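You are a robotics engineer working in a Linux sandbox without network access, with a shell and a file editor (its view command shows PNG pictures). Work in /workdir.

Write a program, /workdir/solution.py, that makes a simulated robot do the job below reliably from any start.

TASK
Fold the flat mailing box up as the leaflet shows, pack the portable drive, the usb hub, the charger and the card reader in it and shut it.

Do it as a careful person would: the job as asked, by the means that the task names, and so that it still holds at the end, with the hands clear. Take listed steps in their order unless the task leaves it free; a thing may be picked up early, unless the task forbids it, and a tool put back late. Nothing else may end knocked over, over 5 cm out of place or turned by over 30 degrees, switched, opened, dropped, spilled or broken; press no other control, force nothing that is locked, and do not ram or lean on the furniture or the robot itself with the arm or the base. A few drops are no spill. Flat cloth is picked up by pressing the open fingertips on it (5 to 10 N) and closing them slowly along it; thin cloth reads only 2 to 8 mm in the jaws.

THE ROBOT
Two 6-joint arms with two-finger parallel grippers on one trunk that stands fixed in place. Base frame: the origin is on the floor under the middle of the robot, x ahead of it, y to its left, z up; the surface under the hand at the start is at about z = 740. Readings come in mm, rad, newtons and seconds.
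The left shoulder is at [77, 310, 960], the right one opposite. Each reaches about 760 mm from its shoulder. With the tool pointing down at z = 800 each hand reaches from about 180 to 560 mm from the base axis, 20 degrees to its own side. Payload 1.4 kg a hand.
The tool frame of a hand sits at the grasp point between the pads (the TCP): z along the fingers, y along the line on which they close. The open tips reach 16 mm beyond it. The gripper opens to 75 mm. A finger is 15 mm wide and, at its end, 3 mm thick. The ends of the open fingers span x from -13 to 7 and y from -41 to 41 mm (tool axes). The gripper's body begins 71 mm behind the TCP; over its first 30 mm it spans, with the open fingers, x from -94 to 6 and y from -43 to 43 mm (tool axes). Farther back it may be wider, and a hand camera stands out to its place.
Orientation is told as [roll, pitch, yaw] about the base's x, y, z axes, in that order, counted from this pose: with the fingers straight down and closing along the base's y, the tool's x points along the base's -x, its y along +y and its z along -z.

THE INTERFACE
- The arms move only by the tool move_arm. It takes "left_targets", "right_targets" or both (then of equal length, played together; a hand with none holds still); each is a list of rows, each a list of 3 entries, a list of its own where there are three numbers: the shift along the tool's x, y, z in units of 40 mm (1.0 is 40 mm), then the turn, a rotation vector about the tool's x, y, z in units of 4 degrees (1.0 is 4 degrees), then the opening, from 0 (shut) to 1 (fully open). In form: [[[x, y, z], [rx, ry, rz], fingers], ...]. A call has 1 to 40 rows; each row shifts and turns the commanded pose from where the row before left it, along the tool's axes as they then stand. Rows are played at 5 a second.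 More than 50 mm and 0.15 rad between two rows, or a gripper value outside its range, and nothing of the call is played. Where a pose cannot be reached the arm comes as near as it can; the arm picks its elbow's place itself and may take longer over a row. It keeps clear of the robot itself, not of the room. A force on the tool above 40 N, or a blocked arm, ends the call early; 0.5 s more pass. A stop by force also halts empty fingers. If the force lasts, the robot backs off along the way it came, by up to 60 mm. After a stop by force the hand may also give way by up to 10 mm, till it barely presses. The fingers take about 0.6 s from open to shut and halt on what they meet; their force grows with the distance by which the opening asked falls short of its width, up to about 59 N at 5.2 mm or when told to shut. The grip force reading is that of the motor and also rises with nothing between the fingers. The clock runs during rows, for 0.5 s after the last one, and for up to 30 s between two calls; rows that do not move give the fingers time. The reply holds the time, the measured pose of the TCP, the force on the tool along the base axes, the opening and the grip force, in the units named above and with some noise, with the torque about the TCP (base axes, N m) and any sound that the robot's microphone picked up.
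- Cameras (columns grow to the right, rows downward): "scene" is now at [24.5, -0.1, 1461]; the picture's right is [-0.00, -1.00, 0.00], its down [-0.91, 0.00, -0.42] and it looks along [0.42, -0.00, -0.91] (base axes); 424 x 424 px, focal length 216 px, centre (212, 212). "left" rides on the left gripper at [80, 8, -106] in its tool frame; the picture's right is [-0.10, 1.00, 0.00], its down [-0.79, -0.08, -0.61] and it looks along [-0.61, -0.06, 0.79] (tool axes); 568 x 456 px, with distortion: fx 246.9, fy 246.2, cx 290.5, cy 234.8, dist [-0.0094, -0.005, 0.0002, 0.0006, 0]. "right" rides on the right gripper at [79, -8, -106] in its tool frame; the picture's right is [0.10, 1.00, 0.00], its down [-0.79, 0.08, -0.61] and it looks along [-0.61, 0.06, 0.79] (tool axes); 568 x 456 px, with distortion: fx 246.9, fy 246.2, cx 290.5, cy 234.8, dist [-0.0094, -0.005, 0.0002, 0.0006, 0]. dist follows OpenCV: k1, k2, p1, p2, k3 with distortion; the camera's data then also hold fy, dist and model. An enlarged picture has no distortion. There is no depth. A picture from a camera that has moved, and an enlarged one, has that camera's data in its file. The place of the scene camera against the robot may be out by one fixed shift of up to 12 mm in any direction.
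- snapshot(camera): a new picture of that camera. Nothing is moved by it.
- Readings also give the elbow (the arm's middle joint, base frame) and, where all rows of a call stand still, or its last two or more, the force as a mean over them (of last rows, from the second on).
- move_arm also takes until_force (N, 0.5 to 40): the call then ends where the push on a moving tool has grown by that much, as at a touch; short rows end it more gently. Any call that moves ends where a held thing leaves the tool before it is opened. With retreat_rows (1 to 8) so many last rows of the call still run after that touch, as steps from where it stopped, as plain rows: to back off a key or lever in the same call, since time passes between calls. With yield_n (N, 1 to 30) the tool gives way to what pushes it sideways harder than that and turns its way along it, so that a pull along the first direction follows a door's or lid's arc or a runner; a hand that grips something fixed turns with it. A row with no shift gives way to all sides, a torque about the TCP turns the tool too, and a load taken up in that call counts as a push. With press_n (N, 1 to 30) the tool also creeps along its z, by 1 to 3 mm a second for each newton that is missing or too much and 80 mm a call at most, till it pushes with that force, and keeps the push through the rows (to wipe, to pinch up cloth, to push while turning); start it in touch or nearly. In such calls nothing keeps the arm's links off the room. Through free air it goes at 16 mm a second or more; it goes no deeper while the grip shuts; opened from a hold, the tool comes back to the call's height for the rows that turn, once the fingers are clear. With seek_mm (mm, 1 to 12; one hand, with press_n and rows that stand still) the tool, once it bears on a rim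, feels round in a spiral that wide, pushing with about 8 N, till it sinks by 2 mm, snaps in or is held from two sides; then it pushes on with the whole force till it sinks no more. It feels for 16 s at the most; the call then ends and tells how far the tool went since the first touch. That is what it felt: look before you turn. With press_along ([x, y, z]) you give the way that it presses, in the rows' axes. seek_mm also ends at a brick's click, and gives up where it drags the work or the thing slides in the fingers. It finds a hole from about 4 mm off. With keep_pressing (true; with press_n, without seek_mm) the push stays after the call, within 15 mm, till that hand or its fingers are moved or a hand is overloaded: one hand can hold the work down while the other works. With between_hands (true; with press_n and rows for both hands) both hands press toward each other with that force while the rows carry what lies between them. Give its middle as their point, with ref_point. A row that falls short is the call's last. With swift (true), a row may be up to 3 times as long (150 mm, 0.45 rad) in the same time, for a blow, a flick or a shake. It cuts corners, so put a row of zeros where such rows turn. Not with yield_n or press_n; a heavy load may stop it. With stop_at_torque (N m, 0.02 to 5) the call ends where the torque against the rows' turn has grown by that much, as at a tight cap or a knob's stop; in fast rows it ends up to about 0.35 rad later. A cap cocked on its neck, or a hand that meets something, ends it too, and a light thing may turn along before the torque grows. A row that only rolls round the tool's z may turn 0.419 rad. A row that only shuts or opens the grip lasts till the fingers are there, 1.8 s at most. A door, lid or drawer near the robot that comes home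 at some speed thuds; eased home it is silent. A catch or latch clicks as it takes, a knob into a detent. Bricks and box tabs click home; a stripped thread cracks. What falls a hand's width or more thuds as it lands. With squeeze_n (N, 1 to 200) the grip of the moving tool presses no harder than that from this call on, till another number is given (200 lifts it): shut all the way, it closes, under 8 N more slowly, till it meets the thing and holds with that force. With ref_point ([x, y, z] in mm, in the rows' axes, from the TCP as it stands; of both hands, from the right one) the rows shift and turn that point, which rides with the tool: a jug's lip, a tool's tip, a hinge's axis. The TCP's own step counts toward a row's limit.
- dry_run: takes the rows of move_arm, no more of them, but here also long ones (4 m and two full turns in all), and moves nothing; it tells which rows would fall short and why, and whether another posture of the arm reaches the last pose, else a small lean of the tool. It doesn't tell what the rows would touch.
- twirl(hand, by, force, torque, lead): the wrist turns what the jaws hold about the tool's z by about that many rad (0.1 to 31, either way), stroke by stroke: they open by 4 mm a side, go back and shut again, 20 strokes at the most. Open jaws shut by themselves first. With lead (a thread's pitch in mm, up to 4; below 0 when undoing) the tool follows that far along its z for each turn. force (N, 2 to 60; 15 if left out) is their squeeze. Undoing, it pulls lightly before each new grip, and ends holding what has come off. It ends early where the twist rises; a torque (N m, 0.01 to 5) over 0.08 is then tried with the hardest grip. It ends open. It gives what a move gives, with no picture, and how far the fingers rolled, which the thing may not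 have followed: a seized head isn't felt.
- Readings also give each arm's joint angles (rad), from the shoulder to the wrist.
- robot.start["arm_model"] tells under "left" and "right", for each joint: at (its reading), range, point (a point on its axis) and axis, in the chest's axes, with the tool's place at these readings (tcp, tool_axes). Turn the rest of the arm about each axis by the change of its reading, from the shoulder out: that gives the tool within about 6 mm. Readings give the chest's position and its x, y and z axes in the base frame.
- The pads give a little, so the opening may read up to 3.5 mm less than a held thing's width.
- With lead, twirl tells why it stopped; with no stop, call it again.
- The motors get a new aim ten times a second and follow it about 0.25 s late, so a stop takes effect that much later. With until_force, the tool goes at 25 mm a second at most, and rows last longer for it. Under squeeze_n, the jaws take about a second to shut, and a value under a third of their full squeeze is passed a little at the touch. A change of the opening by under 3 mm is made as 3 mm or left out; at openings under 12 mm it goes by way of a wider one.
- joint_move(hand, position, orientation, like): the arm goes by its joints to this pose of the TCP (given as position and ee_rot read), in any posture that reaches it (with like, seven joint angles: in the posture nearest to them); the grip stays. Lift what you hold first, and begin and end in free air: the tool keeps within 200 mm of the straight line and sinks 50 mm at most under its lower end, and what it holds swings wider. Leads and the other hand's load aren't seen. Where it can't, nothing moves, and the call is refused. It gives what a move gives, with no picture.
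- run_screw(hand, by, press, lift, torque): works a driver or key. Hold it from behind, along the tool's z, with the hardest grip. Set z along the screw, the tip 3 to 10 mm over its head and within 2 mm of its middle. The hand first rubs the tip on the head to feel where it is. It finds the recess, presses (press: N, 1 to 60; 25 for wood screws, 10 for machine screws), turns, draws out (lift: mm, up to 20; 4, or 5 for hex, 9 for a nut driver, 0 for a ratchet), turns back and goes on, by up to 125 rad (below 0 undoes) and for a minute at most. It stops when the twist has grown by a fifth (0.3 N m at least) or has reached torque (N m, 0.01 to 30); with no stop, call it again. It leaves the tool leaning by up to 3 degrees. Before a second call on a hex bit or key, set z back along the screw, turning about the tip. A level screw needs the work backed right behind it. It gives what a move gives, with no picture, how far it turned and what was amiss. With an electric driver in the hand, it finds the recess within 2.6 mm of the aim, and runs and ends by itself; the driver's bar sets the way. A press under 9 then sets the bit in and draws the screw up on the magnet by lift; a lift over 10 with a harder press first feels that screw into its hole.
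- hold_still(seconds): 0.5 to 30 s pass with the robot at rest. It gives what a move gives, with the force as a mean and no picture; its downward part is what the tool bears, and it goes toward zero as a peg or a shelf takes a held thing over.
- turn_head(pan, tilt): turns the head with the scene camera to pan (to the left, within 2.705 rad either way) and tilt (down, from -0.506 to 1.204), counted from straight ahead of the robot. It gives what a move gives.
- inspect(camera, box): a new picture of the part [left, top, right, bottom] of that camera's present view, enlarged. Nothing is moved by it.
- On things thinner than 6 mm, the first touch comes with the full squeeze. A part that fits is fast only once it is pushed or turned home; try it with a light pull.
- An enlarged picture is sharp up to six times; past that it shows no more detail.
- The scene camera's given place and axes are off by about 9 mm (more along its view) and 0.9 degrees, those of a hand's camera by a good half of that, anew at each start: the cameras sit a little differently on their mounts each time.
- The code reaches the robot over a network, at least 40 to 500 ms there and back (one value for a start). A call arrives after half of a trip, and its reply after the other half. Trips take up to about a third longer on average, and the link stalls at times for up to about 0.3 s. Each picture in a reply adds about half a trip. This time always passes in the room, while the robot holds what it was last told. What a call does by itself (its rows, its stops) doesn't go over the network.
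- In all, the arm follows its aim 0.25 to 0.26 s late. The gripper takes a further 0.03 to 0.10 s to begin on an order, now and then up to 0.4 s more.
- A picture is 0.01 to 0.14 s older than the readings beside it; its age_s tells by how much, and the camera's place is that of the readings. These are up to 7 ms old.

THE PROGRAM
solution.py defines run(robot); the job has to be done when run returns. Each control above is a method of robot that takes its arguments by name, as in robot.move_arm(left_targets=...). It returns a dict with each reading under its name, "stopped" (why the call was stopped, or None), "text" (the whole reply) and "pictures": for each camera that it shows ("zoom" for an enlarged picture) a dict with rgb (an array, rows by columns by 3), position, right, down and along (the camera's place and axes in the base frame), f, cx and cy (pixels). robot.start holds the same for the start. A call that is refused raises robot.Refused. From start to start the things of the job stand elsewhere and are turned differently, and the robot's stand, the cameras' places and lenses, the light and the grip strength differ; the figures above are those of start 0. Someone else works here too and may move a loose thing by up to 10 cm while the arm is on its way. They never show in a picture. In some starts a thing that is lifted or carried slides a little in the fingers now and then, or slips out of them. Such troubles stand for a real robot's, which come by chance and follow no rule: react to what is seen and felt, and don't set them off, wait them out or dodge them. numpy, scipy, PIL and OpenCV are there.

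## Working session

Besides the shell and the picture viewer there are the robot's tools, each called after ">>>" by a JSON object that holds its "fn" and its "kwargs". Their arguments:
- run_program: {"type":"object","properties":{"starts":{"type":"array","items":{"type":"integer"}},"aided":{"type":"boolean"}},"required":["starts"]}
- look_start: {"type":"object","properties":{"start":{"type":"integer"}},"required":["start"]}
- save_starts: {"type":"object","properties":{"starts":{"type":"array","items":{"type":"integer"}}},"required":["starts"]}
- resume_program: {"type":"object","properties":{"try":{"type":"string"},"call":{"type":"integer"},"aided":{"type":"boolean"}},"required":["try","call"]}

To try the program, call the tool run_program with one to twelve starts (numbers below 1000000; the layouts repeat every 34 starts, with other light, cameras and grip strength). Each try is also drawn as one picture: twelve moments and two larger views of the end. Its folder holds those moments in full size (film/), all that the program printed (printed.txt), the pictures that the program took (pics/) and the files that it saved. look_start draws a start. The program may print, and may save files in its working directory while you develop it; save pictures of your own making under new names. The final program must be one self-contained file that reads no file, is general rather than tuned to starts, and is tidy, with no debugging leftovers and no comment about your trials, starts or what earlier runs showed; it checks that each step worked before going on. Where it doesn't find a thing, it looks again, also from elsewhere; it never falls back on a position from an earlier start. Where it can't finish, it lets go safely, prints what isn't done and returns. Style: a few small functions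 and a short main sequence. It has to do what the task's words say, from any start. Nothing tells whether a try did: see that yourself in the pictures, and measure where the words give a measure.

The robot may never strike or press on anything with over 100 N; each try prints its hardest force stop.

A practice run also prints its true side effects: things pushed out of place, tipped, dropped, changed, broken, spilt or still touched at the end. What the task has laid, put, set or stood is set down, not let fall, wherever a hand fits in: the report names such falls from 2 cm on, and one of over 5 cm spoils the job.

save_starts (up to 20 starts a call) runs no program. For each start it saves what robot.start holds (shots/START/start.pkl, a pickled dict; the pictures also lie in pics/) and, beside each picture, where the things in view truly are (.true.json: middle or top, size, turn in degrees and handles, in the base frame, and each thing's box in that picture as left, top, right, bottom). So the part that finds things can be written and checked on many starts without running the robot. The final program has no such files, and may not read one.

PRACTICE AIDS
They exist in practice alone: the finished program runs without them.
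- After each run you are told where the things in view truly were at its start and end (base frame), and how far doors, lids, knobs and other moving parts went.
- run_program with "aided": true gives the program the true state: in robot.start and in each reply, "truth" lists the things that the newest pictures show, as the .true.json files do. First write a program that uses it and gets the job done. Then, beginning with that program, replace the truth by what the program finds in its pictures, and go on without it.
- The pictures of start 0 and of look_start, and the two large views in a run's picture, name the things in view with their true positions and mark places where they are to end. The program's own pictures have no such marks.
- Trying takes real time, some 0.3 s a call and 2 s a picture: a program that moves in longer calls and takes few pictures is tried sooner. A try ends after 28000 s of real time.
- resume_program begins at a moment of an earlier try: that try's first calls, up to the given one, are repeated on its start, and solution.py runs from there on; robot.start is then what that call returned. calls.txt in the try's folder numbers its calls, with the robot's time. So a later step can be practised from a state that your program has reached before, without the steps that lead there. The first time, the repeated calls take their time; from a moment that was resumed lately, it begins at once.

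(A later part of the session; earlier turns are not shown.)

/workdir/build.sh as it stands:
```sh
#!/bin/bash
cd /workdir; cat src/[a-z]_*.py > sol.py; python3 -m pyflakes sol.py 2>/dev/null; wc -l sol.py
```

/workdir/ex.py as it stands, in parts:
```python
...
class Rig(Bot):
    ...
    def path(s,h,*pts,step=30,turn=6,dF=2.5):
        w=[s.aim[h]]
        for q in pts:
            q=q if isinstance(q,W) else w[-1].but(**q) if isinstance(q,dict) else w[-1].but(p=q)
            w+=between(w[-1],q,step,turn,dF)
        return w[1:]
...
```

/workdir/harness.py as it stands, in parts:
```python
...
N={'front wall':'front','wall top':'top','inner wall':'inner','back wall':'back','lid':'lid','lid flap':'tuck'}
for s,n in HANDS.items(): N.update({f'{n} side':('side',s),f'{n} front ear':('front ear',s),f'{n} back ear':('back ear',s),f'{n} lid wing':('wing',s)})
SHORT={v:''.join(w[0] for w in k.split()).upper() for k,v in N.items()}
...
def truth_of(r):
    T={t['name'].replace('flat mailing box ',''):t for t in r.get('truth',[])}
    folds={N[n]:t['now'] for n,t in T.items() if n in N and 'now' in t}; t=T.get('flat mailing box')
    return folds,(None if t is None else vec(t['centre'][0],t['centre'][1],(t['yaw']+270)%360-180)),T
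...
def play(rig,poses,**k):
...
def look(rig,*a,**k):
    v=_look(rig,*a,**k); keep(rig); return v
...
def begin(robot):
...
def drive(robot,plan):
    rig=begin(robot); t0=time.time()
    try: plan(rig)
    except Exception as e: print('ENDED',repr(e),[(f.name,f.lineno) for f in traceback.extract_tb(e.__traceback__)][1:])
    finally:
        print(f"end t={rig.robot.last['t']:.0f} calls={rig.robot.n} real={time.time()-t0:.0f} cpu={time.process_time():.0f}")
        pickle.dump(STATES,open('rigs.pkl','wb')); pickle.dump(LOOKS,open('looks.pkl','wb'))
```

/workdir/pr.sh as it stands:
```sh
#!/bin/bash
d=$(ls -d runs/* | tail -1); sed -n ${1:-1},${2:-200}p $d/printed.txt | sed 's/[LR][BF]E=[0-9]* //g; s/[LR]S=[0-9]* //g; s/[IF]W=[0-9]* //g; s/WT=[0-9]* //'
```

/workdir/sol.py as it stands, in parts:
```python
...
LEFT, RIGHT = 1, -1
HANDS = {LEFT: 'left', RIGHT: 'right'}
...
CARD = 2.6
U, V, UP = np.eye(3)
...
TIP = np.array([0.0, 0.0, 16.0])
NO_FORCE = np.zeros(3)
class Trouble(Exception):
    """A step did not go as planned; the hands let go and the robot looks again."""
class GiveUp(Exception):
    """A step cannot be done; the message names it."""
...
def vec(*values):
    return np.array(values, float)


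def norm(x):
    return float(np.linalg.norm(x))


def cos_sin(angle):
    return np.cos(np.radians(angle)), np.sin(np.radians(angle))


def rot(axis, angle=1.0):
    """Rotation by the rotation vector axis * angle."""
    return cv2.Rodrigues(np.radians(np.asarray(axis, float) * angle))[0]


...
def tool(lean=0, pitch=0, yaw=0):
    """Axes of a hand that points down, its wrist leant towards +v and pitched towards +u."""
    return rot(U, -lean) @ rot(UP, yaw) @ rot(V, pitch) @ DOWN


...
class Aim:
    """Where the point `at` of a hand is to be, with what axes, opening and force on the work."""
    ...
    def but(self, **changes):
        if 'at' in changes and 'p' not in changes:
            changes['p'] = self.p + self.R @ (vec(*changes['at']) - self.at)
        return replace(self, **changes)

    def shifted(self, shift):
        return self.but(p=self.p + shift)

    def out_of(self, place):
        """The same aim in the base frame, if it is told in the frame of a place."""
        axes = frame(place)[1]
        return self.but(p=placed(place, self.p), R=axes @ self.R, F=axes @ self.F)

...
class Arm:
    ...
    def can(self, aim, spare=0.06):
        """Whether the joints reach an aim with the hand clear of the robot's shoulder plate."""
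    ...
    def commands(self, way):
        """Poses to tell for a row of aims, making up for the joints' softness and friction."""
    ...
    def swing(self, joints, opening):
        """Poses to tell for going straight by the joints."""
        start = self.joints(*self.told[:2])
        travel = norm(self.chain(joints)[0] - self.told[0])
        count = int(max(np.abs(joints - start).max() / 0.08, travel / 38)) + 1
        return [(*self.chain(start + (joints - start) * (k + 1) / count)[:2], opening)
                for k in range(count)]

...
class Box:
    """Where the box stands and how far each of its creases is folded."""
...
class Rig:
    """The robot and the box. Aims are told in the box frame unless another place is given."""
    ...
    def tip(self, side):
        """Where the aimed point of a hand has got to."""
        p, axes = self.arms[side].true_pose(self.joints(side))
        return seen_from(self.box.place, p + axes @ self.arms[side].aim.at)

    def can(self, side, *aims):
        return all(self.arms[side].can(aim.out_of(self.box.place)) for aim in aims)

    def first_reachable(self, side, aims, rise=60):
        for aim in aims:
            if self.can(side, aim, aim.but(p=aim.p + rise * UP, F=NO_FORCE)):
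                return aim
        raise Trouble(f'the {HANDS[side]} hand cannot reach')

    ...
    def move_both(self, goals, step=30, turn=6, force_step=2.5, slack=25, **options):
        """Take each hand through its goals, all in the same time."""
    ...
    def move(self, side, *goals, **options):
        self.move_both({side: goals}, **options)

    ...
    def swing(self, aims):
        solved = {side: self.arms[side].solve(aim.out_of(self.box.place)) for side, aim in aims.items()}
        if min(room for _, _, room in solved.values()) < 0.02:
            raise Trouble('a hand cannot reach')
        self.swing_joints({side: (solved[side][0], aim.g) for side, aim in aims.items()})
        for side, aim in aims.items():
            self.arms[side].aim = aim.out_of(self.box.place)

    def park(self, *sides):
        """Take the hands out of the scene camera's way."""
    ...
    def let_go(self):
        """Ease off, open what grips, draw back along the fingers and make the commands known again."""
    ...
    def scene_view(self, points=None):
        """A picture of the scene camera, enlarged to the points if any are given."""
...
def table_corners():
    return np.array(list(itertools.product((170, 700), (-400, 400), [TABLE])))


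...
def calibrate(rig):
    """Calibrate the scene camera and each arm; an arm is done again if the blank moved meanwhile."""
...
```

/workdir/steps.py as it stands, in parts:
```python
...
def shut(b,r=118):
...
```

```bash
cd /workdir; ls runs/065_start10/pics runs/065_start10/film; python3 - <<'E'
from sol import *
import json,glob
from PIL import Image
ims=[]
for s in (0,7,10,13):
    f=[f for f in sorted(glob.glob(f'runs/065_start{s}/pics/*scene.png'))][-1]
    ims.append(cv2.resize(np.array(Image.open(f).convert('RGB'))[20:340,40:400],None,fx=2,fy=2,interpolation=cv2.INTER_CUBIC))
cv2.imwrite('tmp/a.png',np.vstack([np.hstack(ims[:2]),np.hstack(ims[2:])])[...,::-1])
E
```

```text
runs/065_start10/film:
00_0s.png
01_0s.png
02_5s.png
03_5s.png
04_5s.png
05_5s.png
06_5s.png
07_5s.png
08_5s.png
09_5s.png
10_6s.png
11_6s.png

runs/065_start10/pics:
000_left.json
000_left.png
000_right.json
000_right.png
000_scene.json
000_scene.png
004_scene.json
004_scene.png
005_zoom.json
005_zoom.png
```

View /workdir/tmp/a.png

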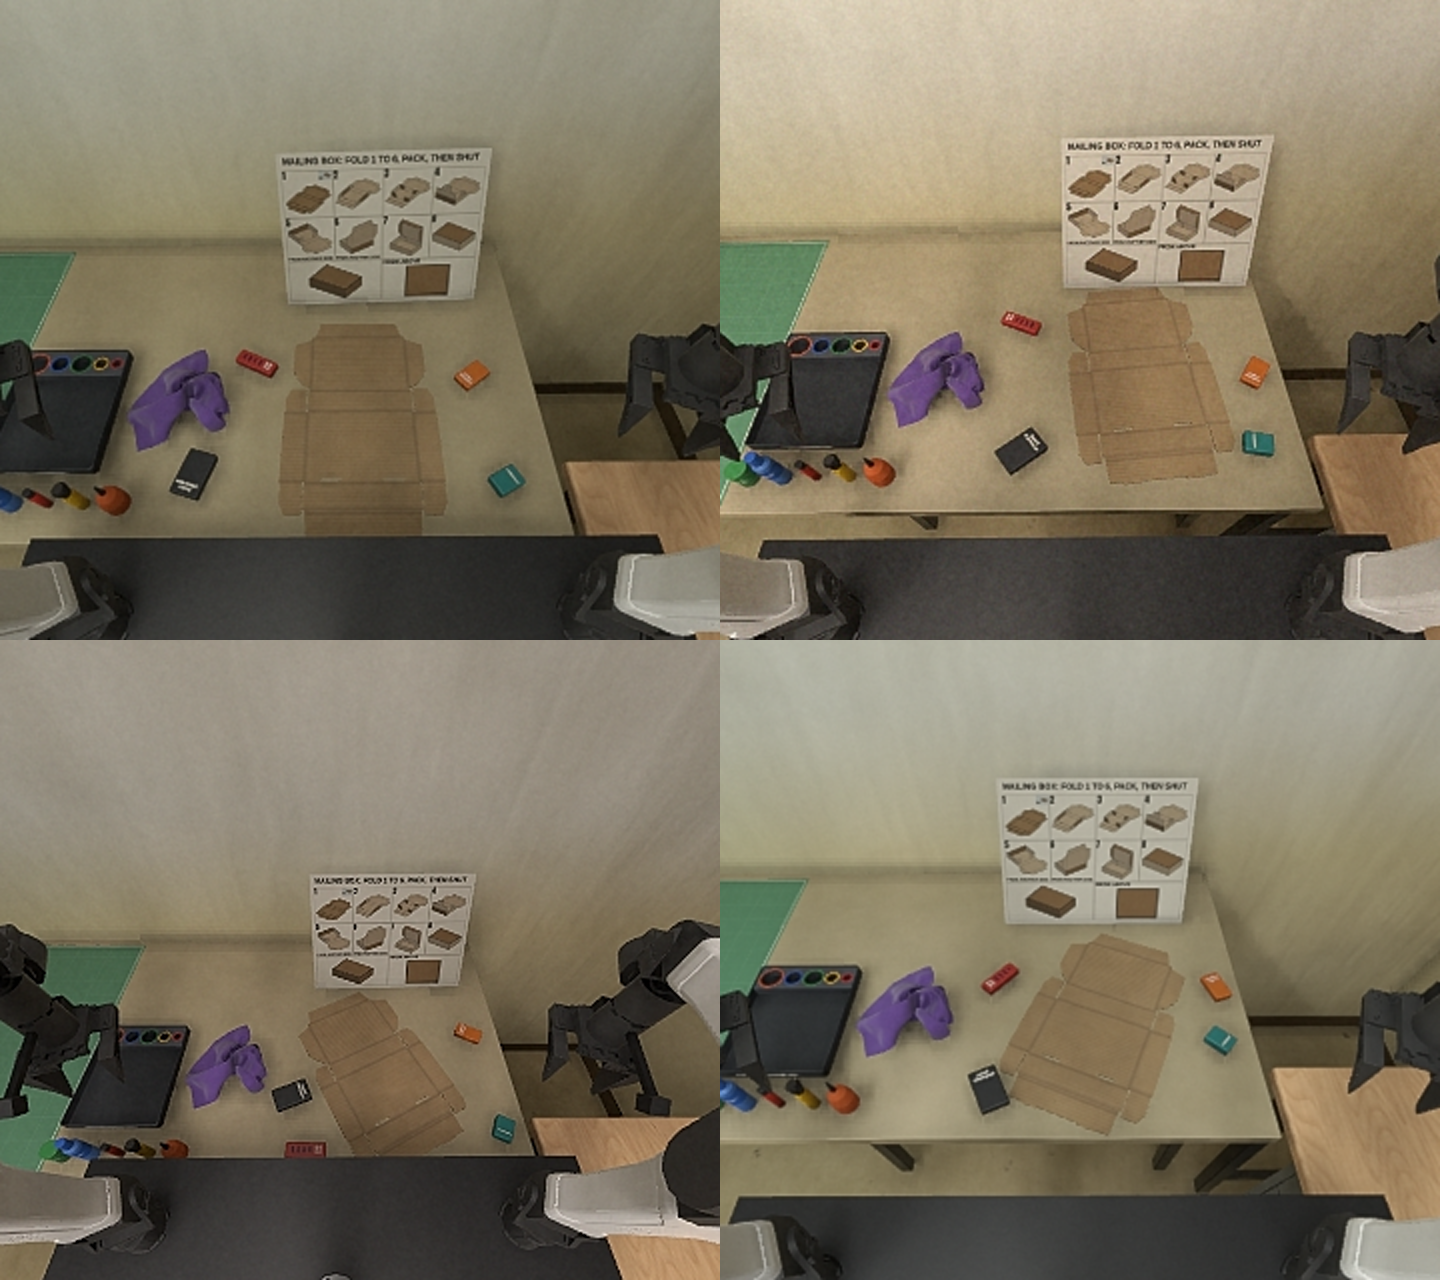

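```bash
cd /workdir; for r in 034 064; do cut -c1-220 runs/${r}_start0/printed.txt | grep -v resync | sed 's/L[FB]E=[0-9]* //g; s/R[FB]E=[0-9]* //g; s/[LR]S=[0-9]* //g; s/  */ /g; s/\[ /[/g; s/,741//; s/ t0$//'| (if [ $r = 064 ]; then sed 's/FW=[0-9]* //; s/IW=[0-9]* //; s/WT=[0-9]* //'; else head -8; fi); echo; done
```

```text
low r [-46.7 -71.2 7.2] lag [0.7 1.2 -0.2] F [2 0 5] FW=90 IW=57 WT=98 | 352,-28 y-2
level r [-47.2 -71.4 7.4] lag [1.2 1.4 -1.4] F [4 1 4] FW=90 IW=58 WT=98 | 352,-28 y-2
40 o40.2 f2.0 r [-49.2 -71.4 7.6] lag [3.2 1.4 -1.6] F [3 0 2] FW=89 IW=61 WT=97 | 352,-28 y-3
32 o32.4 f1.5 r [-50.3 -71. 7.9] lag [4.3 1. -1.9] F [2 1 3] FW=89 IW=61 WT=97 | 351,-28 y-3
o8.4 f59.0 r [-67.1 -71.8 9. ] lag [6.1 1.8 -2. ] F [-2 1 3] FW=90 IW=111 WT=69 | 352,-29 y-3
o8.4 f59.7 r [-69. -70.4 9.4] lag [0.2 0.4 -2.4] F [2 2 1] FW=90 IW=112 WT=68 | 352,-29 y-3
o8.4 f58.9 r [-69. -70.4 9.4] lag [0.2 0.4 -2.4] F [2 1 1] FW=90 IW=112 WT=68 | 352,-29 y-3
o8.4 f59.0 r [-69. -70.4 9.4] lag [0.2 0.4 -2.4] F [2 2 3] FW=90 IW=112 WT=68 | 352,-29 y-3

under r [281.6 -1.2 6.6] lag [0.4 1.2 1.4] F [1 0 0] BW=13 LLW=100 RLW=100 | 379,60 y-90
hold l [180.4 -3.2 3.9] lag [2.6 3.2 -1.9] F [-2 -1 6] BW=13 LLW=100 L=4 LF=7 RLW=100 | 379,58,757 y-90 t13
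hold l [176.2 -2.6 -2.3] lag [6.8 2.6 4.3] F [-5 -3 24] BW=13 LLW=100 LF=21 RLW=100 | 379,58,757 y-90 t13
th11 r36 f7.5 r [279.8 -0.3 8.3] lag [2.2 0.3 -0.3] F [2 0 -4] BW=13 LLW=100 LF=21 RLW=100 | 379,58,757 y-90 t13
th51 r30 f7.5 r [260. -0.3 25. ] lag [5.3 0.3 -10. ] F [5 0 -1] BW=13 LLW=100 LF=66 RLW=100 | 379,58,757 y-90 t13
th69 r28 f4.9 r [252.7 0.6 27.9] lag [-0.1 -0.6 -0.4] F [6 0 -1] BW=13 LLW=100 LF=85 RLW=100 | 379,58,757 y-90 t13
th77 r28 f4.5 r [249.2 1.2 28.3] lag [-2.1 -1.2 0.6] F [6 1 -1] BW=13 LLW=100 LF=93 RLW=100 | 379,58,757 y-90 t13
th78 r27 f4.6 r [248.1 1. 28. ] lag [-1.1 -1. 0.9] F [5 1 -2] BW=13 LLW=100 LF=95 RLW=100 | 379,58,757 y-90 t13
rel r [301.8 0.9 71.3] lag [-0.6 -0.9 -1.3] F [0 1 -1] BW=13 LLW=100 LF=48 RLW=100 | 379,58,757 y-90 t13
free l [181.4 4. 71.9] lag [1.6 -4. -1.9] F [0 0 0] BW=14 LLW=100 LF=48 RLW=100 | 379,59 y-90
hold l [-71.6 -1.8 47.2] lag [3.6 1.8 -0.2] F [-2 -3 13] LLW=100 LF=48 | 379,59 y-90
under r [227.4 -2.6 7.7] lag [0.6 2.6 0.3] F [1 0 -1] BW=14 LLW=100 LF=48 RLW=100 | 379,59 y-90
120 r [11.2 -3.3 147.8] lag [2.5 3.3 1.7] F [2 -1 1] BW=91 LLW=100 L=30 LF=48 RLW=100 | 379,59,742 y-90
150 r [4. -2.8 83.8] lag [5.9 2.8 -0.1] F [-1 1 2] BW=91 LLW=100 L=62 LF=48 RLW=100 | 379,59 y-90
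free l [-125.9 -0.7 125. ] lag [0.9 0.7 0. ] F [1 -1 0] BW=91 LLW=100 L=62 LF=48 RLW=100 | 379,59 y-90
over l [-25.1 -1.1 108.1] lag [-2.2 1.1 1.1] F [0 1 0] BW=91 LLW=100 L=62 LF=48 RLW=100 | 379,59 y-90
taken l [-32.7 0.3 97. ] lag [2.7 -0.3 4.7] F [0 1 0] BW=91 LLW=100 L=65 LF=48 RLW=100 | 380,60 y-90
behind r [79.3 -1. 35. ] lag [1.7 1. 0. ] F [-1 0 0] BW=91 LLW=100 L=65 LF=48 RLW=100 | 380,61 y-90
(27, 65) l [-32.2 0.6 94.1] lag [2.4 -0.6 5.8] F [0 1 1] BW=91 LLW=100 L=68 LF=52 RLW=100 | 380,58 y270
 r [72.5 1.8 34.3] lag [-0.1 -1.8 0.7] F [1 0 0] BW=91 LLW=100 L=68 LF=52 RLW=100 | 380,58 y270
(25, 78) l [-33.3 0.4 89.9] lag [3.5 -0.4 6.5] F [-2 1 1] BW=90 LLW=100 L=70 LF=68 RLW=100 | 380,59 y269
 r [70.6 1.4 34.7] lag [0.1 -1.4 0.3] F [4 -1 0] BW=90 LLW=100 L=70 LF=68 RLW=100 | 380,59 y269
(23, 90) l [-33.1 0.6 87.3] lag [3.1 -0.6 5.4] F [-4 1 2] BW=87 LLW=100 L=74 LF=88 RLW=100 | 380,63,742 y269
 r [68. 0.7 35.2] lag [1.2 -0.7 -0.2] F [5 -1 -1] BW=87 LLW=100 L=74 LF=88 RLW=100 | 380,63,742 y269
(21, 101) l [-36.2 -0.2 76.5] lag [6. 0.2 12.5] F [-6 0 2] BW=86 LLW=100 L=83 LF=98 RLW=99 | 380,64 y269
 r [66.8 0.2 35. ] lag [1.1 -0.2 0. ] F [6 -2 -1] BW=86 LLW=100 L=83 LF=98 RLW=99 | 380,64 y269
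(18, 101) l [-37.9 -0.1 71. ] lag [5.7 0.1 12.4] F [-6 0 1] BW=86 LLW=100 L=86 LF=98 RLW=99 | 380,64 y269
 r [66.5 0.1 35. ] lag [1.3 -0.1 0. ] F [7 -1 0] BW=86 LLW=100 L=86 LF=98 RLW=99 | 380,64 y269
(15, 101) l [-39.1 -0. 70.2] lag [5.3 0. 7.4] F [-8 -1 3] BW=87 LLW=100 L=87 LF=100 RLW=99 | 380,64 y269
 r [66.4 0.4 35. ] lag [1.2 -0.4 0. ] F [7 -1 1] BW=87 LLW=100 L=87 LF=100 RLW=99 | 380,64 y269
(13, 100) l [-39.1 -0.1 70.6] lag [4.2 0.1 3.1] F [-7 -1 5] BW=87 LLW=100 L=87 LF=103 RLW=99 | 380,64 y269
 r [66.4 0.4 35. ] lag [1.3 -0.4 0. ] F [7 0 2] BW=87 LLW=100 L=87 LF=103 RLW=99 | 380,64 y269
let go l [-29.3 1.3 90.9] lag [-5.6 -1.3 -17.1] F [-1 0 10] BW=86 LLW=100 L=87 LF=102 RLW=99 | 380,64 y269
on lid r [-6.4 -6.7 57.4] lag [-4.9 6.7 8.1] F [0 0 1] BW=87 LLW=100 L=87 LF=102 RLW=99 | 380,64 y269
free l [-150.6 0.7 119.7] lag [0.6 -0.7 0.3] F [1 0 0] BW=86 LLW=100 L=86 LF=91 RLW=99 | 379,75 y270
172 r [-8. -5.2 46.1] lag [-4.4 5.2 13.6] F [1 -1 3] BW=87 LLW=99 L=94 LF=85 RLW=99 | 379,74 y270
176 r [-7.5 -5.4 44.4] lag [-5.6 5.4 9.4] F [1 -1 7] BW=87 LLW=99 L=95 LF=84 RLW=99 | 378,74 y270
180 r [-7.5 -6.1 43.4] lag [-5.9 6.1 4.5] F [2 -2 10] BW=87 LLW=99 L=95 LF=84 RLW=99 | 378,74 y270
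180 r [-4.8 -7.4 40.5] lag [-8.6 7.4 7.4] F [1 -1 22] BW=87 LLW=99 L=95 LF=83 RLW=99 | 378,74 y270
held r [-4.7 -7.1 40.6] lag [-8.7 7.1 7.3] F [1 -1 22] BW=87 LLW=99 L=95 LF=83 RLW=99 | 378,74 y270
rel r [-13.6 -1.7 53.6] lag [0.2 1.7 2.3] F [0 0 0] BW=87 LLW=99 L=95 LF=83 RLW=99 | 379,76 y270
rel r [-13.6 -0.6 84.5] lag [0.2 0.6 1.4] F [-1 2 -1] BW=87 LLW=99 L=95 LF=83 RLW=99 | 379,76 y270
 r [447.4 -125.5 229.2] lag [0. 0. 0.] F [-1 1 0] LF=83 | 379,76 y270
 r [447.4 -125.8 229.1] lag [0. 0.3 0.1] F [1 1 1] LF=83 | 379,76 y270
 r [447.3 -126. 229. ] lag [0.1 0.5 0.2] F [0 0 0] LF=83 | 379,76 y270
 r [447.2 -126.1 229.1] lag [0.2 0.6 0.1] F [0 0 0] LF=83 | 379,76 y270
```

```bash
cd /workdir; cat > src/f_hold.py <<'E'
# ------------------------------------------------------------------------------------ holding the box

SIDE_WALL = 101.6
RIM = 46.3


def leaning(side, lean, pitch, turn=0):
    """Axes of a hand that leans out to its own side, for a box that is turned by -turn."""
    return rot(UP, turn) @ tool(side * lean, pitch)


def reach_over(rig, side, point, force, lean, pitch, turn=0):
    """Bring the shut fingers over a point, leaning more if need be; give the aim that presses on it."""
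    tilts = [leaning(side, lean + more, pitch - more, turn) for more in range(0, 21, 2)]
    corners = [TIP + np.clip(-10 * axes[2], -1, 1) * [7, 2.5, 0] for axes in tilts]
    aim = rig.first_reachable(side, [Aim(point, axes, 0, -force * UP, at) for axes, at in zip(tilts, corners)])
    rig.swing({side: aim.but(p=(*aim.p[:2], 75), F=NO_FORCE)})
    return aim


def hold_down(rig, side, *how):
    aim = reach_over(rig, side, *how)
    rig.move(side, aim.but(p=aim.p + 9 * UP, F=NO_FORCE))
    rig.move(side, aim.but(F=NO_FORCE), aim, step=10, force_step=4)


def lift_off(rig, side):
    rig.move(side, dict(F=NO_FORCE), vec(*rig.aim(side).p[:2], 80), force_step=5)


def come_down(rig, side, aim, height=50):
    rig.swing({side: aim.shifted(height * UP)})
    rig.move(side, aim, slack=10)


def touch_table(rig, side, aim, slide):
    """Set the shut fingers on the table and draw them a little along it; tell the height felt."""
    come_down(rig, side, aim.shifted(10 * UP), 60)
    rig.move(side, aim.but(p=aim.p + slide / 6, F=-4 * UP), aim.p + slide, step=8)
    return rig.tip(side)[2]


def wall_axes(side, angle):
    """The way up a side wall, and the way square to it into the box."""
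    c, s = cos_sin(angle)
    return vec(0, side * c, s), vec(0, -side * s, c)


def side_grip(side, u=0, angle=84):
    return Aim(vec(u, side * SIDE_WALL, CARD / 2) + 22 * wall_axes(side, angle)[0], leaning(side, 90 - angle, -8), 38)


FRONT_GRIP = Aim((-68, -15, 28), tool(-24, yaw=90), 34)


def grip_wall(rig, side, aim, force=0):
    come_down(rig, side, aim)
    rig.move(side, dict(g=0))
    if not 1 < rig.opening(side) < 12:
        raise Trouble('the fingers missed the wall')
    rig.move(side, dict(F=-force * UP))


def release_wall(rig, side):
    rig.move(side, dict(F=NO_FORCE), *[dict(g=30)] * 3, rig.aim(side).p + 55 * UP)


def way_between(places):
    """Places of the box in small steps."""
    counts = [int(max(norm((b - a)[:2]) / 12, abs(b - a)[2] / 4.5)) + 2 for a, b in zip(places, places[1:])]
    return np.concatenate([np.linspace(a, b, n)[1:] for a, b, n in zip(places, places[1:], counts)])


def slide_box(rig, *goals):
    """Take the box by a wall that stands and slide it over the table."""
    way = way_between([rig.box.place, *map(np.array, goals)])
    grips = [(RIGHT, FRONT_GRIP)] * is_rolled(rig.box)
    grips += [(side, side_grip(side, u)) for u in (0, -30, 30) for side in HANDS if side_is_up(rig.box, side)]
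    for side, grip in grips:
        if rig.can(side, grip, grip.shifted(50 * UP)) and all(rig.arms[side].can(grip.out_of(x)) for x in way):
            grip_wall(rig, side, grip)
            rig.play({side: rig.arms[side].commands([grip.but(g=0).out_of(place) for place in way])})
            rig.box.place = way[-1]
            release_wall(rig, side)
            return
    raise Trouble('no hand can slide the box')


E
cat > src/g_tray.py <<'E'
# ------------------------------------------------------------------------------------ steps 2 to 6
# Card springs back by about half of what it is folded, so every crease is folded well past its goal.

def side_is_up(box, side):
    return box.folds['side', side] > 68


def pry_side(rig, side, height):
    """Push on a flat side wall's cut edge and lift it by friction, so that a finger fits under it."""
    inward, held = -side * V, rig.aim(-side).F

    def edge(angle, push, lift):
        up, normal = wall_axes(side, angle)
        return dict(p=vec(0, side * SIDE_WALL, height) + 45 * up, F=lift * normal - push * up)

    rig.move_both({side: [edge(0, 13, -3)], -side: [dict(F=held - 6.5 * inward)]}, force_step=2)
    rig.move(side, edge(0, 13, 0), edge(10, 13, 3), *[edge(angle, 13, 5) for angle in (20, 30, 40, 48)],
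             step=1.5, force_step=1, slack=99)
    rig.move_both({side: [edge(35, 3, 1), dict(p=(0, side * 155, 20), F=NO_FORCE)], -side: [dict(F=held)]},
                  step=8, force_step=3)


def fold_side(rig, side):
    """One hand holds the base down; the other gets under the side wall and folds it right over."""
    def under(angle, force, radius=36, inwards=0):
        up, normal = wall_axes(side, angle)
        return dict(p=vec(0, side * (SIDE_WALL + 2 * up[2]), CARD / 2 - 3 * normal[2]) + radius * up,
                    F=force * normal - inwards * up)

    hold_down(rig, -side, (0, -side * 58, CARD), 22, 15, -10)
    height = touch_table(rig, side, side_finger(side), -side * 8 * V)
    if rig.box.folds['side', side] < 20:
        pry_side(rig, side, height)
    rig.move(side, dict(p=(0, side * 153, height + 2), R=leaning(side, 30, 0), F=NO_FORCE),
             dict(p=(0, side * 145, height + 2), F=-side * 3 * V), step=6)
    rig.move(side, under(20, 4, 41, 4), under(30, 4, 40, 4), under(45, 5, 38, 2), under(60, 5),
             dict(under(70, 4), R=leaning(side, 20, 0)), step=5)
    rig.move(side, *[under(angle, 4) for angle in range(80, 131, 10)], under(140, 8), under(150, 15),
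             under(164, 22), step=8)
    rig.move(side, under(130, 2), under(110, 0), (0, side * 110, 70), step=12, force_step=4)
    lift_off(rig, -side)
    rig.box.folds |= {('side', side): 83, ('front ear', side): -36, ('back ear', side): -36}


def side_finger(side):
    return Aim((0, side * 155, 0), leaning(side, -2, 0), at=(0, -2 * side, 16))


def turn_ear(rig, side, end, start, flipped=False):
    """Take an ear between the nearly shut fingers and turn it as far as the wrist goes; tell where it rests."""
    up, inward = wall_axes(side, 82)
    axis, crease = np.cross(end * U, inward), vec(68.2 * end, side * SIDE_WALL, CARD / 2) + 26 * up
    radius, pitch = (35, -18) if flipped else (35, -10) if end > 0 else (47, 0)

    def fork(angle, opening, force=0, ahead=0):
        axes = tool(side * 8, pitch * np.clip((110 - angle) / 70, 0, 1), 180 * flipped)
        return Aim(crease + rot(axis, angle) @ U * end * radius + inward * np.clip(angle / 10 - 10, 0, 5),
                   rot(axis, angle + ahead) @ axes, opening, force * rot(axis, angle) @ inward, (3, 0, 16))

    def loose(angle, opening):
        return rig.first_reachable(side, (fork(angle, opening, 0, ahead) for ahead in range(0, 33, 3)), 45)

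    come_down(rig, side, loose(start, 36 if flipped else 48), 45)
    angles = [angle for angle in np.arange(start + 25, 161, 5) if rig.can(side, fork(angle, 6, 1.5))]
    if not angles:
        raise Trouble('the wrist cannot turn the ear')
    rig.move(side, loose(start + 5, 24), loose(start + 12, 12), loose(start + 20, 6), turn=7)
    rig.move(side, *[fork(angle, 6, 1.5) for angle in angles], turn=7)
    rest = 0.57 * (angles[-1] - 10)
    rig.move(side, *[loose(angle, 6) for angle in np.linspace(angles[-1], rest, 6)], dict(g=30),
             loose(rest, 30).shifted(45 * UP), turn=8)
    return rest


def pinch_back_ear(rig, side):
    """Pinch a back ear flat against its side wall."""
    up, inward = wall_axes(side, 85)

    def jaws(angle, outside, shut=False):
        c, s = cos_sin(angle)
        gap = 34 * s + outside + CARD
        return Aim(vec(68.2 + 34 * c, side * SIDE_WALL, CARD / 2) + 24 * up + inward * (gap / 2 - outside - 1.3),
                   leaning(side, 5, -8), 0 if shut else gap, at=(6.5, 0, 16))

    come_down(rig, side, jaws(55, 12), 40)
    rig.move(side, jaws(70, 10), jaws(90, 8), jaws(110, 5), jaws(130, 2), jaws(145, 0), jaws(160, 0),
             *[jaws(175, 0, True)] * 4, step=8)
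    rig.move(side, jaws(160, 2), jaws(145, 3), *[jaws(angle, 4) for angle in (130, 110, 90, 75)], step=10)
    rig.move(side, rig.aim(side).p + 45 * UP)


def ear_is_in(box, name, side):
    return box.folds[name, side] > 70


def fold_ears(rig, side):
    """One hand holds the box by its wall; the other folds the ears of the opposite wall in."""
    folds = rig.box.folds
    grip_wall(rig, -side, side_grip(-side, 10), 3)
    if not ear_is_in(rig.box, 'back ear', side):
        if folds['back ear', side] < 60:
            turn_ear(rig, side, 1, max(folds['back ear', side] - 5, -22))
        pinch_back_ear(rig, side)
        folds['back ear', side] = 90
    if not ear_is_in(rig.box, 'front ear', side):
        if folds['front ear', side] < 28:
            folds['front ear', side] = turn_ear(rig, side, -1, max(folds['front ear', side] - 5, -22))
        folds['front ear', side] = turn_ear(rig, side, -1, folds['front ear', side], flipped=True)
    release_wall(rig, -side)


def on_flap(end, first, second, radius, v=0, hinge=48):
    """A point of the front (-1) or back (1) panels, bent at the base and at a second crease; the normal there."""
    (c1, s1), (c2, s2), beyond = cos_sin(first), cos_sin(first + second), radius - hinge
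    return vec(end * (71.6 + hinge * c1 + beyond * c2), v, CARD / 2 + hinge * s1 + beyond * s2), vec(-end * s2, 0, c2)


def raise_front(rig):
    """Push sideways on the front panels' cut edge and lift them by friction till the wall is upright."""
    def edge(front, top, push, lift=0, out=0):
        point, normal = on_flap(-1, front, top, 80, -97 - out)
        return dict(p=point + (height + contact - CARD / 2) * UP, F=push * V + lift * normal)

    hold_down(rig, LEFT, (0, 33, CARD), 24, 22, 3)
    held = rig.aim(LEFT).F
    height = touch_table(rig, RIGHT, Aim((-151.6, -106, 0), leaning(RIGHT, 8, 7), at=(0, 2, 16)), 5 * V)
    contact = max(0, -1.5 - height)
    first = dict(edge(0, 0, 12, -3), at=(0, 2, 16 - contact))
    rig.move_both({RIGHT: [first], LEFT: [dict(F=held - 6 * V)]}, force_step=2)
    rig.move(RIGHT, edge(10, 0, 12, 3.5), step=2.5, force_step=0.7)
    for front, top in ((25, 0), (40, 0), (55, 3), (70, 6), (83, 10)):
        rig.move(RIGHT, edge(front, top, 12 + top / 20, 3.5 + top / 18), step=5, force_step=0.7, slack=120)
        if rig.tip(RIGHT)[1] > -77:
            break
    back = [edge(0.8 * front, 5, 6, 1), edge(0.6 * front, 4, 0, 0, 3), edge(0.6 * front, 4, 0, 0, 18)]
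    rig.move_both({RIGHT: back, LEFT: [dict(F=held)]}, step=10, force_step=3)
    lift_off(rig, RIGHT)
    lift_off(rig, LEFT)
    rig.box.folds['front'] = 45


def is_rolled(box):
    return box.folds['front'] > 80 and box.folds['top'] + box.folds['inner'] > 150


def curl_top(rig):
    """Push the front wall upright with the finger's slope and bend the wall top over."""
    corner = vec(-7.5, 0, 16)

    def edge(front, top, pitch, force=NO_FORCE, at=corner - vec(9.9, 0, 9.9), radius=95):
        point, normal = on_flap(-1, front, top, radius, -55)
        return Aim(point - normal * CARD / 2, leaning(RIGHT, 12, pitch), 0, force, at)

    start = edge(min(rig.box.folds['front'], 46), 0, 3).shifted(-10 * U)
    come_down(rig, RIGHT, start)
    rig.move(RIGHT, edge(55, 0, 3, (1.5, 0, -0.5)), edge(70, 2, 5, (2.5, 0, -1)), edge(85, 8, 12, (3, 0, -2)),
             edge(90, 26, 20, (2.5, 0, -7)), edge(90, 42, 20, (2, 0, -6)), edge(90, 60, 20, (2, 0, -5)), step=6)
    rig.move(RIGHT, edge(90, 75, 20, (2, 0, -7.5), corner, 81), edge(90, 90, 18, (1.5, 0, -9), corner, 81),
             edge(90, 100, 18, (1, 0, -13), corner, 81), step=5)
    rig.move(RIGHT, edge(80, 80, 20, (0, 0, -3), corner, 81), edge(60, 60, 20, NO_FORCE, corner), (-110, -55, 105),
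             step=10)


def roll_inner_wall(rig):
    """With open jaws astride the front wall, lead the inner wall round and down into the box."""
    axes, top, finger = tool(yaw=90), vec(-69, -70, RIM), vec(0, -26.5, 16)

    def face(front, bend, force=NO_FORCE):
        point, normal = on_flap(-1, front, bend, 89, -70)
        return Aim(point - 2.8 * normal, axes, 50, force, finger)

    come_down(rig, RIGHT, face(52, 40).shifted(-14 * U), 25)
    rig.move(RIGHT, face(64, 42, (1, 0, -0.3)), face(78, 46, (2, 0, -1.3)), face(87, 52, (2.5, 0, -3)), step=6)
    force, goal = 4, None
    for _ in range(16):
        u, _, z = rig.tip(RIGHT) - top
        angle = np.degrees(np.arctan2(u, z)) % 360
        if angle > 142:
            return
        if goal:
            force = np.clip(force + (goal - angle - 3) * 0.2, 5, 12)
        goal = angle + 12
        (c, s), (c2, s2) = cos_sin(goal), cos_sin(angle + 6 + np.interp(angle, [60, 110], [8, 0]))
        radius = np.interp(goal, [90, 130, 175], [39, 36, 34])
        rig.move(RIGHT, dict(p=top + radius * vec(s, 0, c), F=force * vec(c2, 0, -s2)), step=4)
    raise Trouble('the inner wall does not come down')


def click_inner_wall(rig):
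    """Squeeze the double wall together and push it down till its tabs click into the base."""
    rig.move(RIGHT, dict(p=(-46, -70, 7), F=(-2.5, 0, -5)), dict(p=(-46, -70, 6), F=(-5, 0, 0)), step=3)
    for opening in (40, 32):
        rig.move(RIGHT, dict(p=(-46, -70, 6), g=opening, at=(0, -opening / 2 - 1.5, 16)), step=3)
    rig.clicks = 0
    for _ in range(3):
        for _ in range(3):
            middle = -73 + min(rig.opening(RIGHT), 24) / 2
            rig.move(RIGHT, dict(p=(middle, -70, 7), g=0, at=TIP, F=NO_FORCE), step=3, squeeze_n=200)
        for squeeze, force in ((20, 5), (20, 28), (12, 28), (8, 28)):
            if rig.clicks < 2:
                rig.move(RIGHT, dict(F=-force * UP), squeeze_n=squeeze)
        rig.move(RIGHT, dict(F=NO_FORCE), force_step=5)
        if rig.clicks:
            break
    rig.move(RIGHT, *[dict(g=19)] * 3, squeeze_n=200)
    rig.move(RIGHT, *[dict(g=45)] * 3, rig.aim(RIGHT).p + 70 * UP)


def roll_front(rig):
    hold_down(rig, LEFT, (42, 12, CARD), 24, 27, 0)
    if rig.box.folds['top'] < 25:
        curl_top(rig)
    roll_inner_wall(rig)
    click_inner_wall(rig)
    lift_off(rig, LEFT)
    if rig.clicks:
        rig.park(LEFT)
        hold_down(rig, RIGHT, (-68, -40, RIM + 1.5), 25, 0, 8)
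        lift_off(rig, RIGHT)
    rig.box.folds |= dict(front=90, top=90, inner=90) if rig.clicks else dict(front=53, top=54, inner=60)


def raise_back(rig):
    """One hand tips the tray, so that a finger of the other gets under the lid and lifts the back wall."""
    axes = leaning(RIGHT, 45, -5)

    def under(angle, force, behind):
        point, normal = on_flap(1, angle, min(angle / 3, 6), 105, -110, 45)
        return Aim(point - behind * normal, axes, 0, force * normal)

    grip_wall(rig, LEFT, side_grip(LEFT, -30, 90))
    grip = rig.aim(LEFT)
    rig.move(LEFT, dict(p=grip.p + 34 * UP, F=0.6 * UP))
    come_down(rig, RIGHT, BACK_FINGER, 60)
    rig.move(RIGHT, BACK_FINGER.shifted(38 * V), step=10)
    rig.move_both({LEFT: [grip, dict(F=-8 * UP)], RIGHT: [under(8, 1.5, 0)]}, step=6)
    rig.move(RIGHT, *[under(angle, 2.4, np.interp(angle, [0, 45, 90], [18, 16, 8]))
                      for angle in range(17, 99, 9)], step=10)
    rig.move(RIGHT, under(80, 1.5, 16), under(60, 0.5, 16), under(45, 0, 16), under(32, 0, 16),
             under(32, 0, 16).shifted(-48 * V), step=15)
    release_wall(rig, LEFT)
    rig.box.folds |= dict(back=38, lid=2)


BACK_FINGER = Aim((176.6, -150, 8), leaning(RIGHT, 45, -5))


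E
cat > src/i_lid.py <<'E'
# ------------------------------------------------------------------------------------ steps 7 and 8

LID_HINGE = vec(71.6, 0, 46.6)


def lay_lid_back(rig):
    """Hold the tray by its front wall and press the lid down, so that its flaps can be folded on the table."""
    def on_lid(angle, force, above=0):
        point, normal = on_flap(1, angle, 0, 115, -70)
        return Aim(point + (CARD / 2 + above) * normal, leaning(RIGHT, 15, -25), 0, -force * normal)

    now = rig.box.folds['back'] + 0.6 * rig.box.folds['lid']
    hold_down(rig, LEFT, (-68, 60, RIM + 1), 8, 20, 3)
    rig.swing({RIGHT: on_lid(now + 15, 0, 20)})
    rig.move(RIGHT, *[on_lid(angle, np.clip((now + 3 - angle) / 6, 0, 2.5)) for angle in np.arange(now + 6, 9, -10)],
             on_lid(4, 3), step=10)
    rig.move(RIGHT, on_lid(10, 0), on_lid(25, 0), on_lid(40, 0), step=15, force_step=4)
    lift_off(rig, LEFT)
    rig.box.folds |= dict(back=13, lid=0)


def sweep(rig, side, crease, inward, radius, axes, force, end):
    """Drive the fingertips round a crease from outside, with as much force as the card turns out to need."""
    goal = None
    for _ in range(18):
        off = rig.tip(side) - 0.8 * rig.aim(side).F * [1, 1, 0] - crease
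        angle, distance = np.degrees(np.arctan2(off[2], -off @ inward)), np.hypot(off[2], off @ inward)
        if angle > end - 3:
            return
        if goal:
            force = np.clip(force + (goal - angle - 4) * 0.1, 3.5, 14)
        goal = min(angle + 18, end + 1)
        (c, s), (c2, s2) = cos_sin(goal), cos_sin(max(angle + 9, 45))
        push = force * (s2 * inward + c2 * UP) + np.clip((radius - distance) * 0.3, -2, 2) * (s2 * UP - c2 * inward)
        rig.move(side, dict(p=crease + radius * (s * UP - c * inward) + 0.8 * push * [1, 1, 0], F=push, R=axes(goal)),
                 step=6, force_step=4, slack=40)
    raise Trouble('the flap does not fold')


def fold_flap(rig, side, name, crease, holder, pitch, force, end, turn=0):
    """Slip a finger under a flap of the lid, press the lid on the table and sweep the flap up and over."""
    inward, folded = rot(UP, turn) @ V * -side, rig.box.folds[name] > 20

    def axes(angle):
        return leaning(side, np.interp(angle, [40, 110], [45, 25]), pitch, turn)

    hold = reach_over(rig, -side, *holder, turn)
    beside = Aim(crease - 49 * inward + 8 * UP, axes(0), at=(3, 0, 16))
    come_down(rig, side, beside.shifted(12 * UP))
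    rig.move(side, beside, beside.p + 19 * inward, step=8)
    rig.move(-side, hold.but(p=hold.p + 30 * UP, F=NO_FORCE))
    rig.move_both({-side: [hold.but(F=-3 * UP)], side: [dict(F=(0.7 * inward + 1.5 * UP) * (not folded))]},
                  step=5, force_step=4)
    rig.move_both({-side: [hold], side: [dict(F=(2 * inward + 3 * UP) * (not folded))]}, force_step=4)
    crease = crease + inward * np.clip((rig.tip(-side) - hold.p) @ inward * 0.7, -5, 5)
    if folded:
        c, s = cos_sin(min(rig.box.folds[name], end) - 12)
        rig.move(side, dict(p=crease + 27 * (s * UP - c * inward), F=1.5 * inward + UP), step=6)
    sweep(rig, side, crease + UP * CARD / 2, inward, 27.5, axes, force - 1.5 * folded, end)
    if end > 110:
        rig.move(side, dict(p=crease + 27 * inward + 7 * UP, F=-22 * UP), step=4, force_step=3)
        away = [dict(p=crease + 23 * inward + 18 * UP, F=-3 * UP), dict(p=crease + 8 * inward + 32 * UP, F=NO_FORCE),
                crease - 8 * inward + 70 * UP]
    else:
        away = [dict(p=crease - 22 * inward + 20 * UP, F=NO_FORCE), crease - 45 * inward + 22 * UP,
                crease - 55 * inward + 70 * UP]
    rig.move(side, *away, step=12, force_step=5)
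    lift_off(rig, -side)
    rig.box.folds[name] = 0.6 * (160 if end > 110 else end)


def fold_wing(rig, side):
    fold_flap(rig, side, ('wing', side), vec(190, 97 * side, 0), ((180, -45 * side, 2), 15, 20, -28), -16, 6, 140)


def fold_tuck(rig):
    """The tuck is folded only half way: its spring is what later holds the lid shut."""
    fold_flap(rig, RIGHT, 'tuck', vec(251, 0, 0), ((183, 0, 2), 21, 35, -5), -5, 7.5, 80, turn=90)


def behind_lid(angle, force, behind=0, radius=118, lean=45):
    """The right fingertips on the lid's outer face; the angle counts the back wall's fold and the lid's."""
    back = np.interp(angle, [0, 20, 98], [0, 14, 90])
    point, normal = on_flap(1, back, angle - back, 45.3 + radius, 0, 45.3)
    return Aim(point - (CARD / 2 + behind) * normal, leaning(RIGHT, lean, -5, 90), 0, force * normal, (3, 0, 16))


def astride_tuck(slope, tuck, share=1):
    """One left finger on the lid, which slopes up by so much, and the other on the tuck."""
    (c, s), (c2, s2) = cos_sin(slope), cos_sin(tuck)
    along, down = vec(-c, 0, s), vec(-s, 0, -c)
    along_tuck, outward = c2 * along + s2 * down, s2 * along - c2 * down
    on_lid = LID_HINGE + 115 * along - 1.3 * down
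    across = LID_HINGE + 134 * along + 27 * along_tuck + 1.3 * outward - on_lid
    push = share * 7.4 * np.clip((tuck - 52) / 50, 0, 1)
    force = share * max(0.3, (0.28 - push * (0.027 + 0.134 * c2)) / 0.115) * down - push * outward
    y = across / norm(across)
    z = y * y[2] - UP
    axes = np.c_[np.cross(y, z) / norm(z), y, z / norm(z)]
    return Aim(on_lid + 0.8 * force * [1, 1, 0], axes, norm(across) - 1.5, force, (0, -norm(across) / 2 - 0.75, 16))


def behind_back_wall(force, out=0, height=35):
    return Aim((73 + out - 0.8 * force, 0, height), leaning(RIGHT, 30, -5, 90), 0, -force * U, (0, 2.5, 16))


def swing_lid_over(rig):
    """The left hand holds the front wall down while the right brings the lid over the tray."""
    now = max(0, rig.box.folds['back'] + rig.box.folds['lid'] - 20)
    hold_down(rig, LEFT, (-68, 0, RIM + 1), 10, 35, -5, 90)
    beyond, under = (behind_lid(now, 0, -8 * (now < 5), radius) for radius in (179, 111))
    come_down(rig, RIGHT, beyond, 70)
    rig.move(RIGHT, under, step=15)
    rig.move(RIGHT, *[behind_lid(angle, np.interp(angle, [85, 100], [2, 2.8]), np.interp(angle, [0, 45, 70], [10, 5, 0]))
                      for angle in np.arange(now + 20, 121, 10)], behind_lid(120, 2.8), step=12)
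    rig.move(RIGHT, behind_lid(130, 3, 0, 105, 40), behind_lid(140, 3.6, 0, 85, 40), behind_lid(150, 4, 0, 72, 40), step=8)
    rig.move(LEFT, dict(F=NO_FORCE), dict(p=(-105, 0, 64), at=TIP), (-125, 0, 125), force_step=5)


def shut_lid(rig):
    """The left hand takes the lid over and steers the tuck in, while the right keeps the box from sliding."""
    swing_lid_over(rig)
    over = astride_tuck(30, 50, 0)
    rig.move(LEFT, over.shifted(20 * UP), over.shifted(4 * UP))
    rig.move_both({LEFT: [astride_tuck(29, 52, 0.5), astride_tuck(28, 54)],
                   RIGHT: [behind_lid(150, 2, 0, 72, 40), behind_lid(150, 0, 10, 72, 40)]})
    rig.move(RIGHT, (50, 0, 110), behind_back_wall(0, 15, 70), behind_back_wall(0, 8))
    ease = 0
    for slope, tuck in ((27, 65), (25, 78), (23, 90), (22, 101), (19, 101), (16, 101), (13, 101), (10, 100)):
        aim = astride_tuck(slope, tuck)
        rig.move_both({LEFT: [aim.but(F=aim.F + ease * UP)], RIGHT: [behind_back_wall(aim.F[0])]}, step=4, force_step=1)
        ease = np.clip(ease + 0.1 * (aim.p - rig.tip(LEFT))[2], -1, 2)
    slack = aim.but(p=aim.p - 0.8 * aim.F * [1, 1, 0], F=-1.5 * UP)
    rig.move_both({LEFT: [slack], RIGHT: [behind_back_wall(0, 3)]}, step=4, force_step=2)
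    rig.move(RIGHT, behind_back_wall(0, 15, 70), behind_lid(168, 0, 10, 85, 30), behind_lid(170, 3, 0, 85, 30))
    rig.move(LEFT, dict(F=NO_FORCE), slack.p + vec(-40, 0, 20), (-150, 0, 120))
    rig.move(RIGHT, behind_lid(175, 6, 0, 85, 30), behind_lid(180, 8, 0, 85, 30), dict(F=-12 * UP), step=6)
    lift_off(rig, RIGHT)
    rig.box.folds |= dict(back=88, lid=92, tuck=85)


E
cat > src/j_main.py <<'E'
# ------------------------------------------------------------------------------------ the job

ROOMY, TURNING, TURNED = vec(345, -10, 0), vec(335, 25, -45), vec(380, 60, -90)


def ensure(rig, what, is_done, act, unknown=(), tries=3):
    """Do a step and look at its result; do it again if it did not work."""
    for _ in range(tries):
        if is_done():
            return
        try:
            act()
        except Trouble as trouble:
            print(f'{what}: {trouble}')
            rig.let_go()
        rig.look(*unknown)
    if not is_done():
        raise GiveUp(what)


def keep_at(rig, *way):
    def is_there():
        return norm((rig.box.place - way[-1])[:2]) < 12 and abs(rig.box.place[2] - way[-1][2]) < 5
    ensure(rig, 'sliding the box into place', is_there, lambda: slide_box(rig, *way))


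def fold_tray(rig, first, place):
    box, folds = rig.box, rig.box.folds
    for side in (first, -first):
        ears = [('front ear', side), ('back ear', side)]
        ensure(rig, 'folding the side walls up', lambda: side_is_up(box, side), lambda: fold_side(rig, side),
               [('side', side), *ears])
        keep_at(rig, place)
    for side in HANDS:
        ears = [('front ear', side), ('back ear', side)]
        ensure(rig, 'folding the ears in', lambda: all(ear_is_in(box, *ear) for ear in ears),
               lambda: fold_ears(rig, side), [*ears, ('side', side)])
        keep_at(rig, place)
    ensure(rig, 'folding the front wall up', lambda: folds['front'] > 36, lambda: raise_front(rig), ['front'])
    keep_at(rig, place)
    ensure(rig, 'rolling the inner wall over', lambda: is_rolled(box), lambda: roll_front(rig), ['front', 'top', 'inner'])
    ensure(rig, 'folding the back wall up', lambda: folds['back'] > 28, lambda: raise_back(rig), ['back', 'lid'])


def shut_box(rig):
    folds = rig.box.folds
    keep_at(rig, ROOMY)
    ensure(rig, 'laying the lid back', lambda: folds['back'] < 22, lambda: lay_lid_back(rig), ['back', 'lid'])
    for side in HANDS:
        ensure(rig, 'folding the lid wings', lambda: folds['wing', side] > 86, lambda: fold_wing(rig, side),
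               [('wing', side), 'back'])
    keep_at(rig, TURNING, TURNED)
    ensure(rig, 'folding the tuck flap', lambda: folds['tuck'] > 36, lambda: fold_tuck(rig), ['tuck', 'back'])
    ensure(rig, 'shutting the lid', lambda: folds['back'] + folds['lid'] > 174, lambda: shut_lid(rig),
           ['back', 'lid', 'tuck'])
E
./build.sh
cat > solution.py <<'E'
import sys; sys.path.insert(0,'/workdir')
from harness import *
def plan(rig):
    calibrate(rig); rig.look()
    v=rig.scene_view(table_corners()); pickle.dump((v.picture,v.camera,rig.box,rig.arms,truth_of(rig.robot.last)),open('survey.pkl','wb'))
    for a in rig.arms.values(): print(a.errors)
    fold_tray(rig,RIGHT,vec(348,-30,0))
def run(robot): drive(robot,plan)
E
cat > dry.py <<'E'
"""offline: run the steps with ideal arms and no vision; prints reach trouble and small gaps"""
from harness import *
import harness,fake2
def quiet(rig,*u): rig.park()
Rig.look=quiet
class F(fake2.Fake):
    def move_arm(s,**k):
        r=super().move_arm(**k)
        for h in('left','right'):
            if r[h+'_opening']<0.1 and sys._getframe(5).f_code.co_name in('grip_wall','click_inner_wall'): r[h+'_opening']=3
        r['text']='heard: click, click' if k.get('squeeze_n')==12 else 't:'; return r
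Rig.tip=lambda rig,side: rig.aim(side).p
def make(place,cal=0):
    rig=begin(F(0)); rig.box=Box(place); return rig
if __name__=='__main__':
    VERBOSE[0]=int(sys.argv[1]); rig=make(vec(*eval(sys.argv[2])))
    fold_tray(rig,RIGHT,vec(*eval(sys.argv[3]))); shut_box(rig); print(rig.robot.n,rig.robot.last['t'])
E
python3 dry.py 1 350,-32,0 348,-30,0 > tmp/dry.txt; tail -3 tmp/dry.txt; grep -E 'GAP|: ' tmp/dry.txt | grep -v heard | cut -c1-150
```

```text
1367 sol.py
47 grip_wall:894 r[10 -104 23] lag[0 0 0] F[0 1 0]  
folding the ears in: the fingers missed the wall
49 let_go:598 r[10 -104 23] lag[0 0 0] F[0 1 0]  
folding the ears in: the fingers missed the wall
folding the ears in: the fingers missed the wall
folding the ears in: the fingers missed the wallTraceback (most recent call last):
  File "/workdir/dry.py", line 17, in <module>
    fold_tray(rig,RIGHT,vec(*eval(sys.argv[3]))); shut_box(rig); print(rig.robot.n,rig.robot.last['t'])
    ~~~~~~~~~^^^^^^^^^^^^^^^^^^^^^^^^^^^^^^^^^^^
  File "/workdir/sol.py", line 1348, in fold_tray
    ensure(rig, 'folding the ears in', lambda: all(ear_is_in(box, *ear) for ear in ears),
    ~~~~~~^^^^^^^^^^^^^^^^^^^^^^^^^^^^^^^^^^^^^^^^^^^^^^^^^^^^^^^^^^^^^^^^^^^^^^^^^^^^^^^
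           lambda: fold_ears(rig, side), [*ears, ('side', side)])
           ^^^^^^^^^^^^^^^^^^^^^^^^^^^^^^^^^^^^^^^^^^^^^^^^^^^^^^
  File "/workdir/sol.py", line 1330, in ensure
    raise GiveUp(what)
sol.GiveUp: folding the ears in
```

```bash
cd /workdir; wc -l src/*; sed -i "s/sys._getframe(5).f_code.co_name in('grip_wall','click_inner_wall')/any(f.function in('grip_wall','click_inner_wall') for f in inspect.stack(0))/" dry.py; python3 dry.py 1 350,-32,0 348,-30,0 > tmp/dry.txt; tail -3 tmp/dry.txt; grep -E 'GAP|: ' tmp/dry.txt | grep -v heard | cut -c1-150
```

```text
  138 src/a_base.py
  151 src/b_arm.py
  203 src/c_see.py
  147 src/d_rig.py
  197 src/e_calibrate.py
   88 src/f_hold.py
  247 src/g_tray.py
  141 src/i_lid.py
   55 src/j_main.py
 1367 total
247 shut_lid:1308 r[-13 0 48] lag[0 0 0] F[-1 0 0]  
248 lift_off:864 r[-13 0 80] lag[0 0 0] F[-1 0 0]  
249 583.9999999999995
132 lift_off:864 l[42 12 80] lag[0 0 0] F[0 0 0]  GAP13
```

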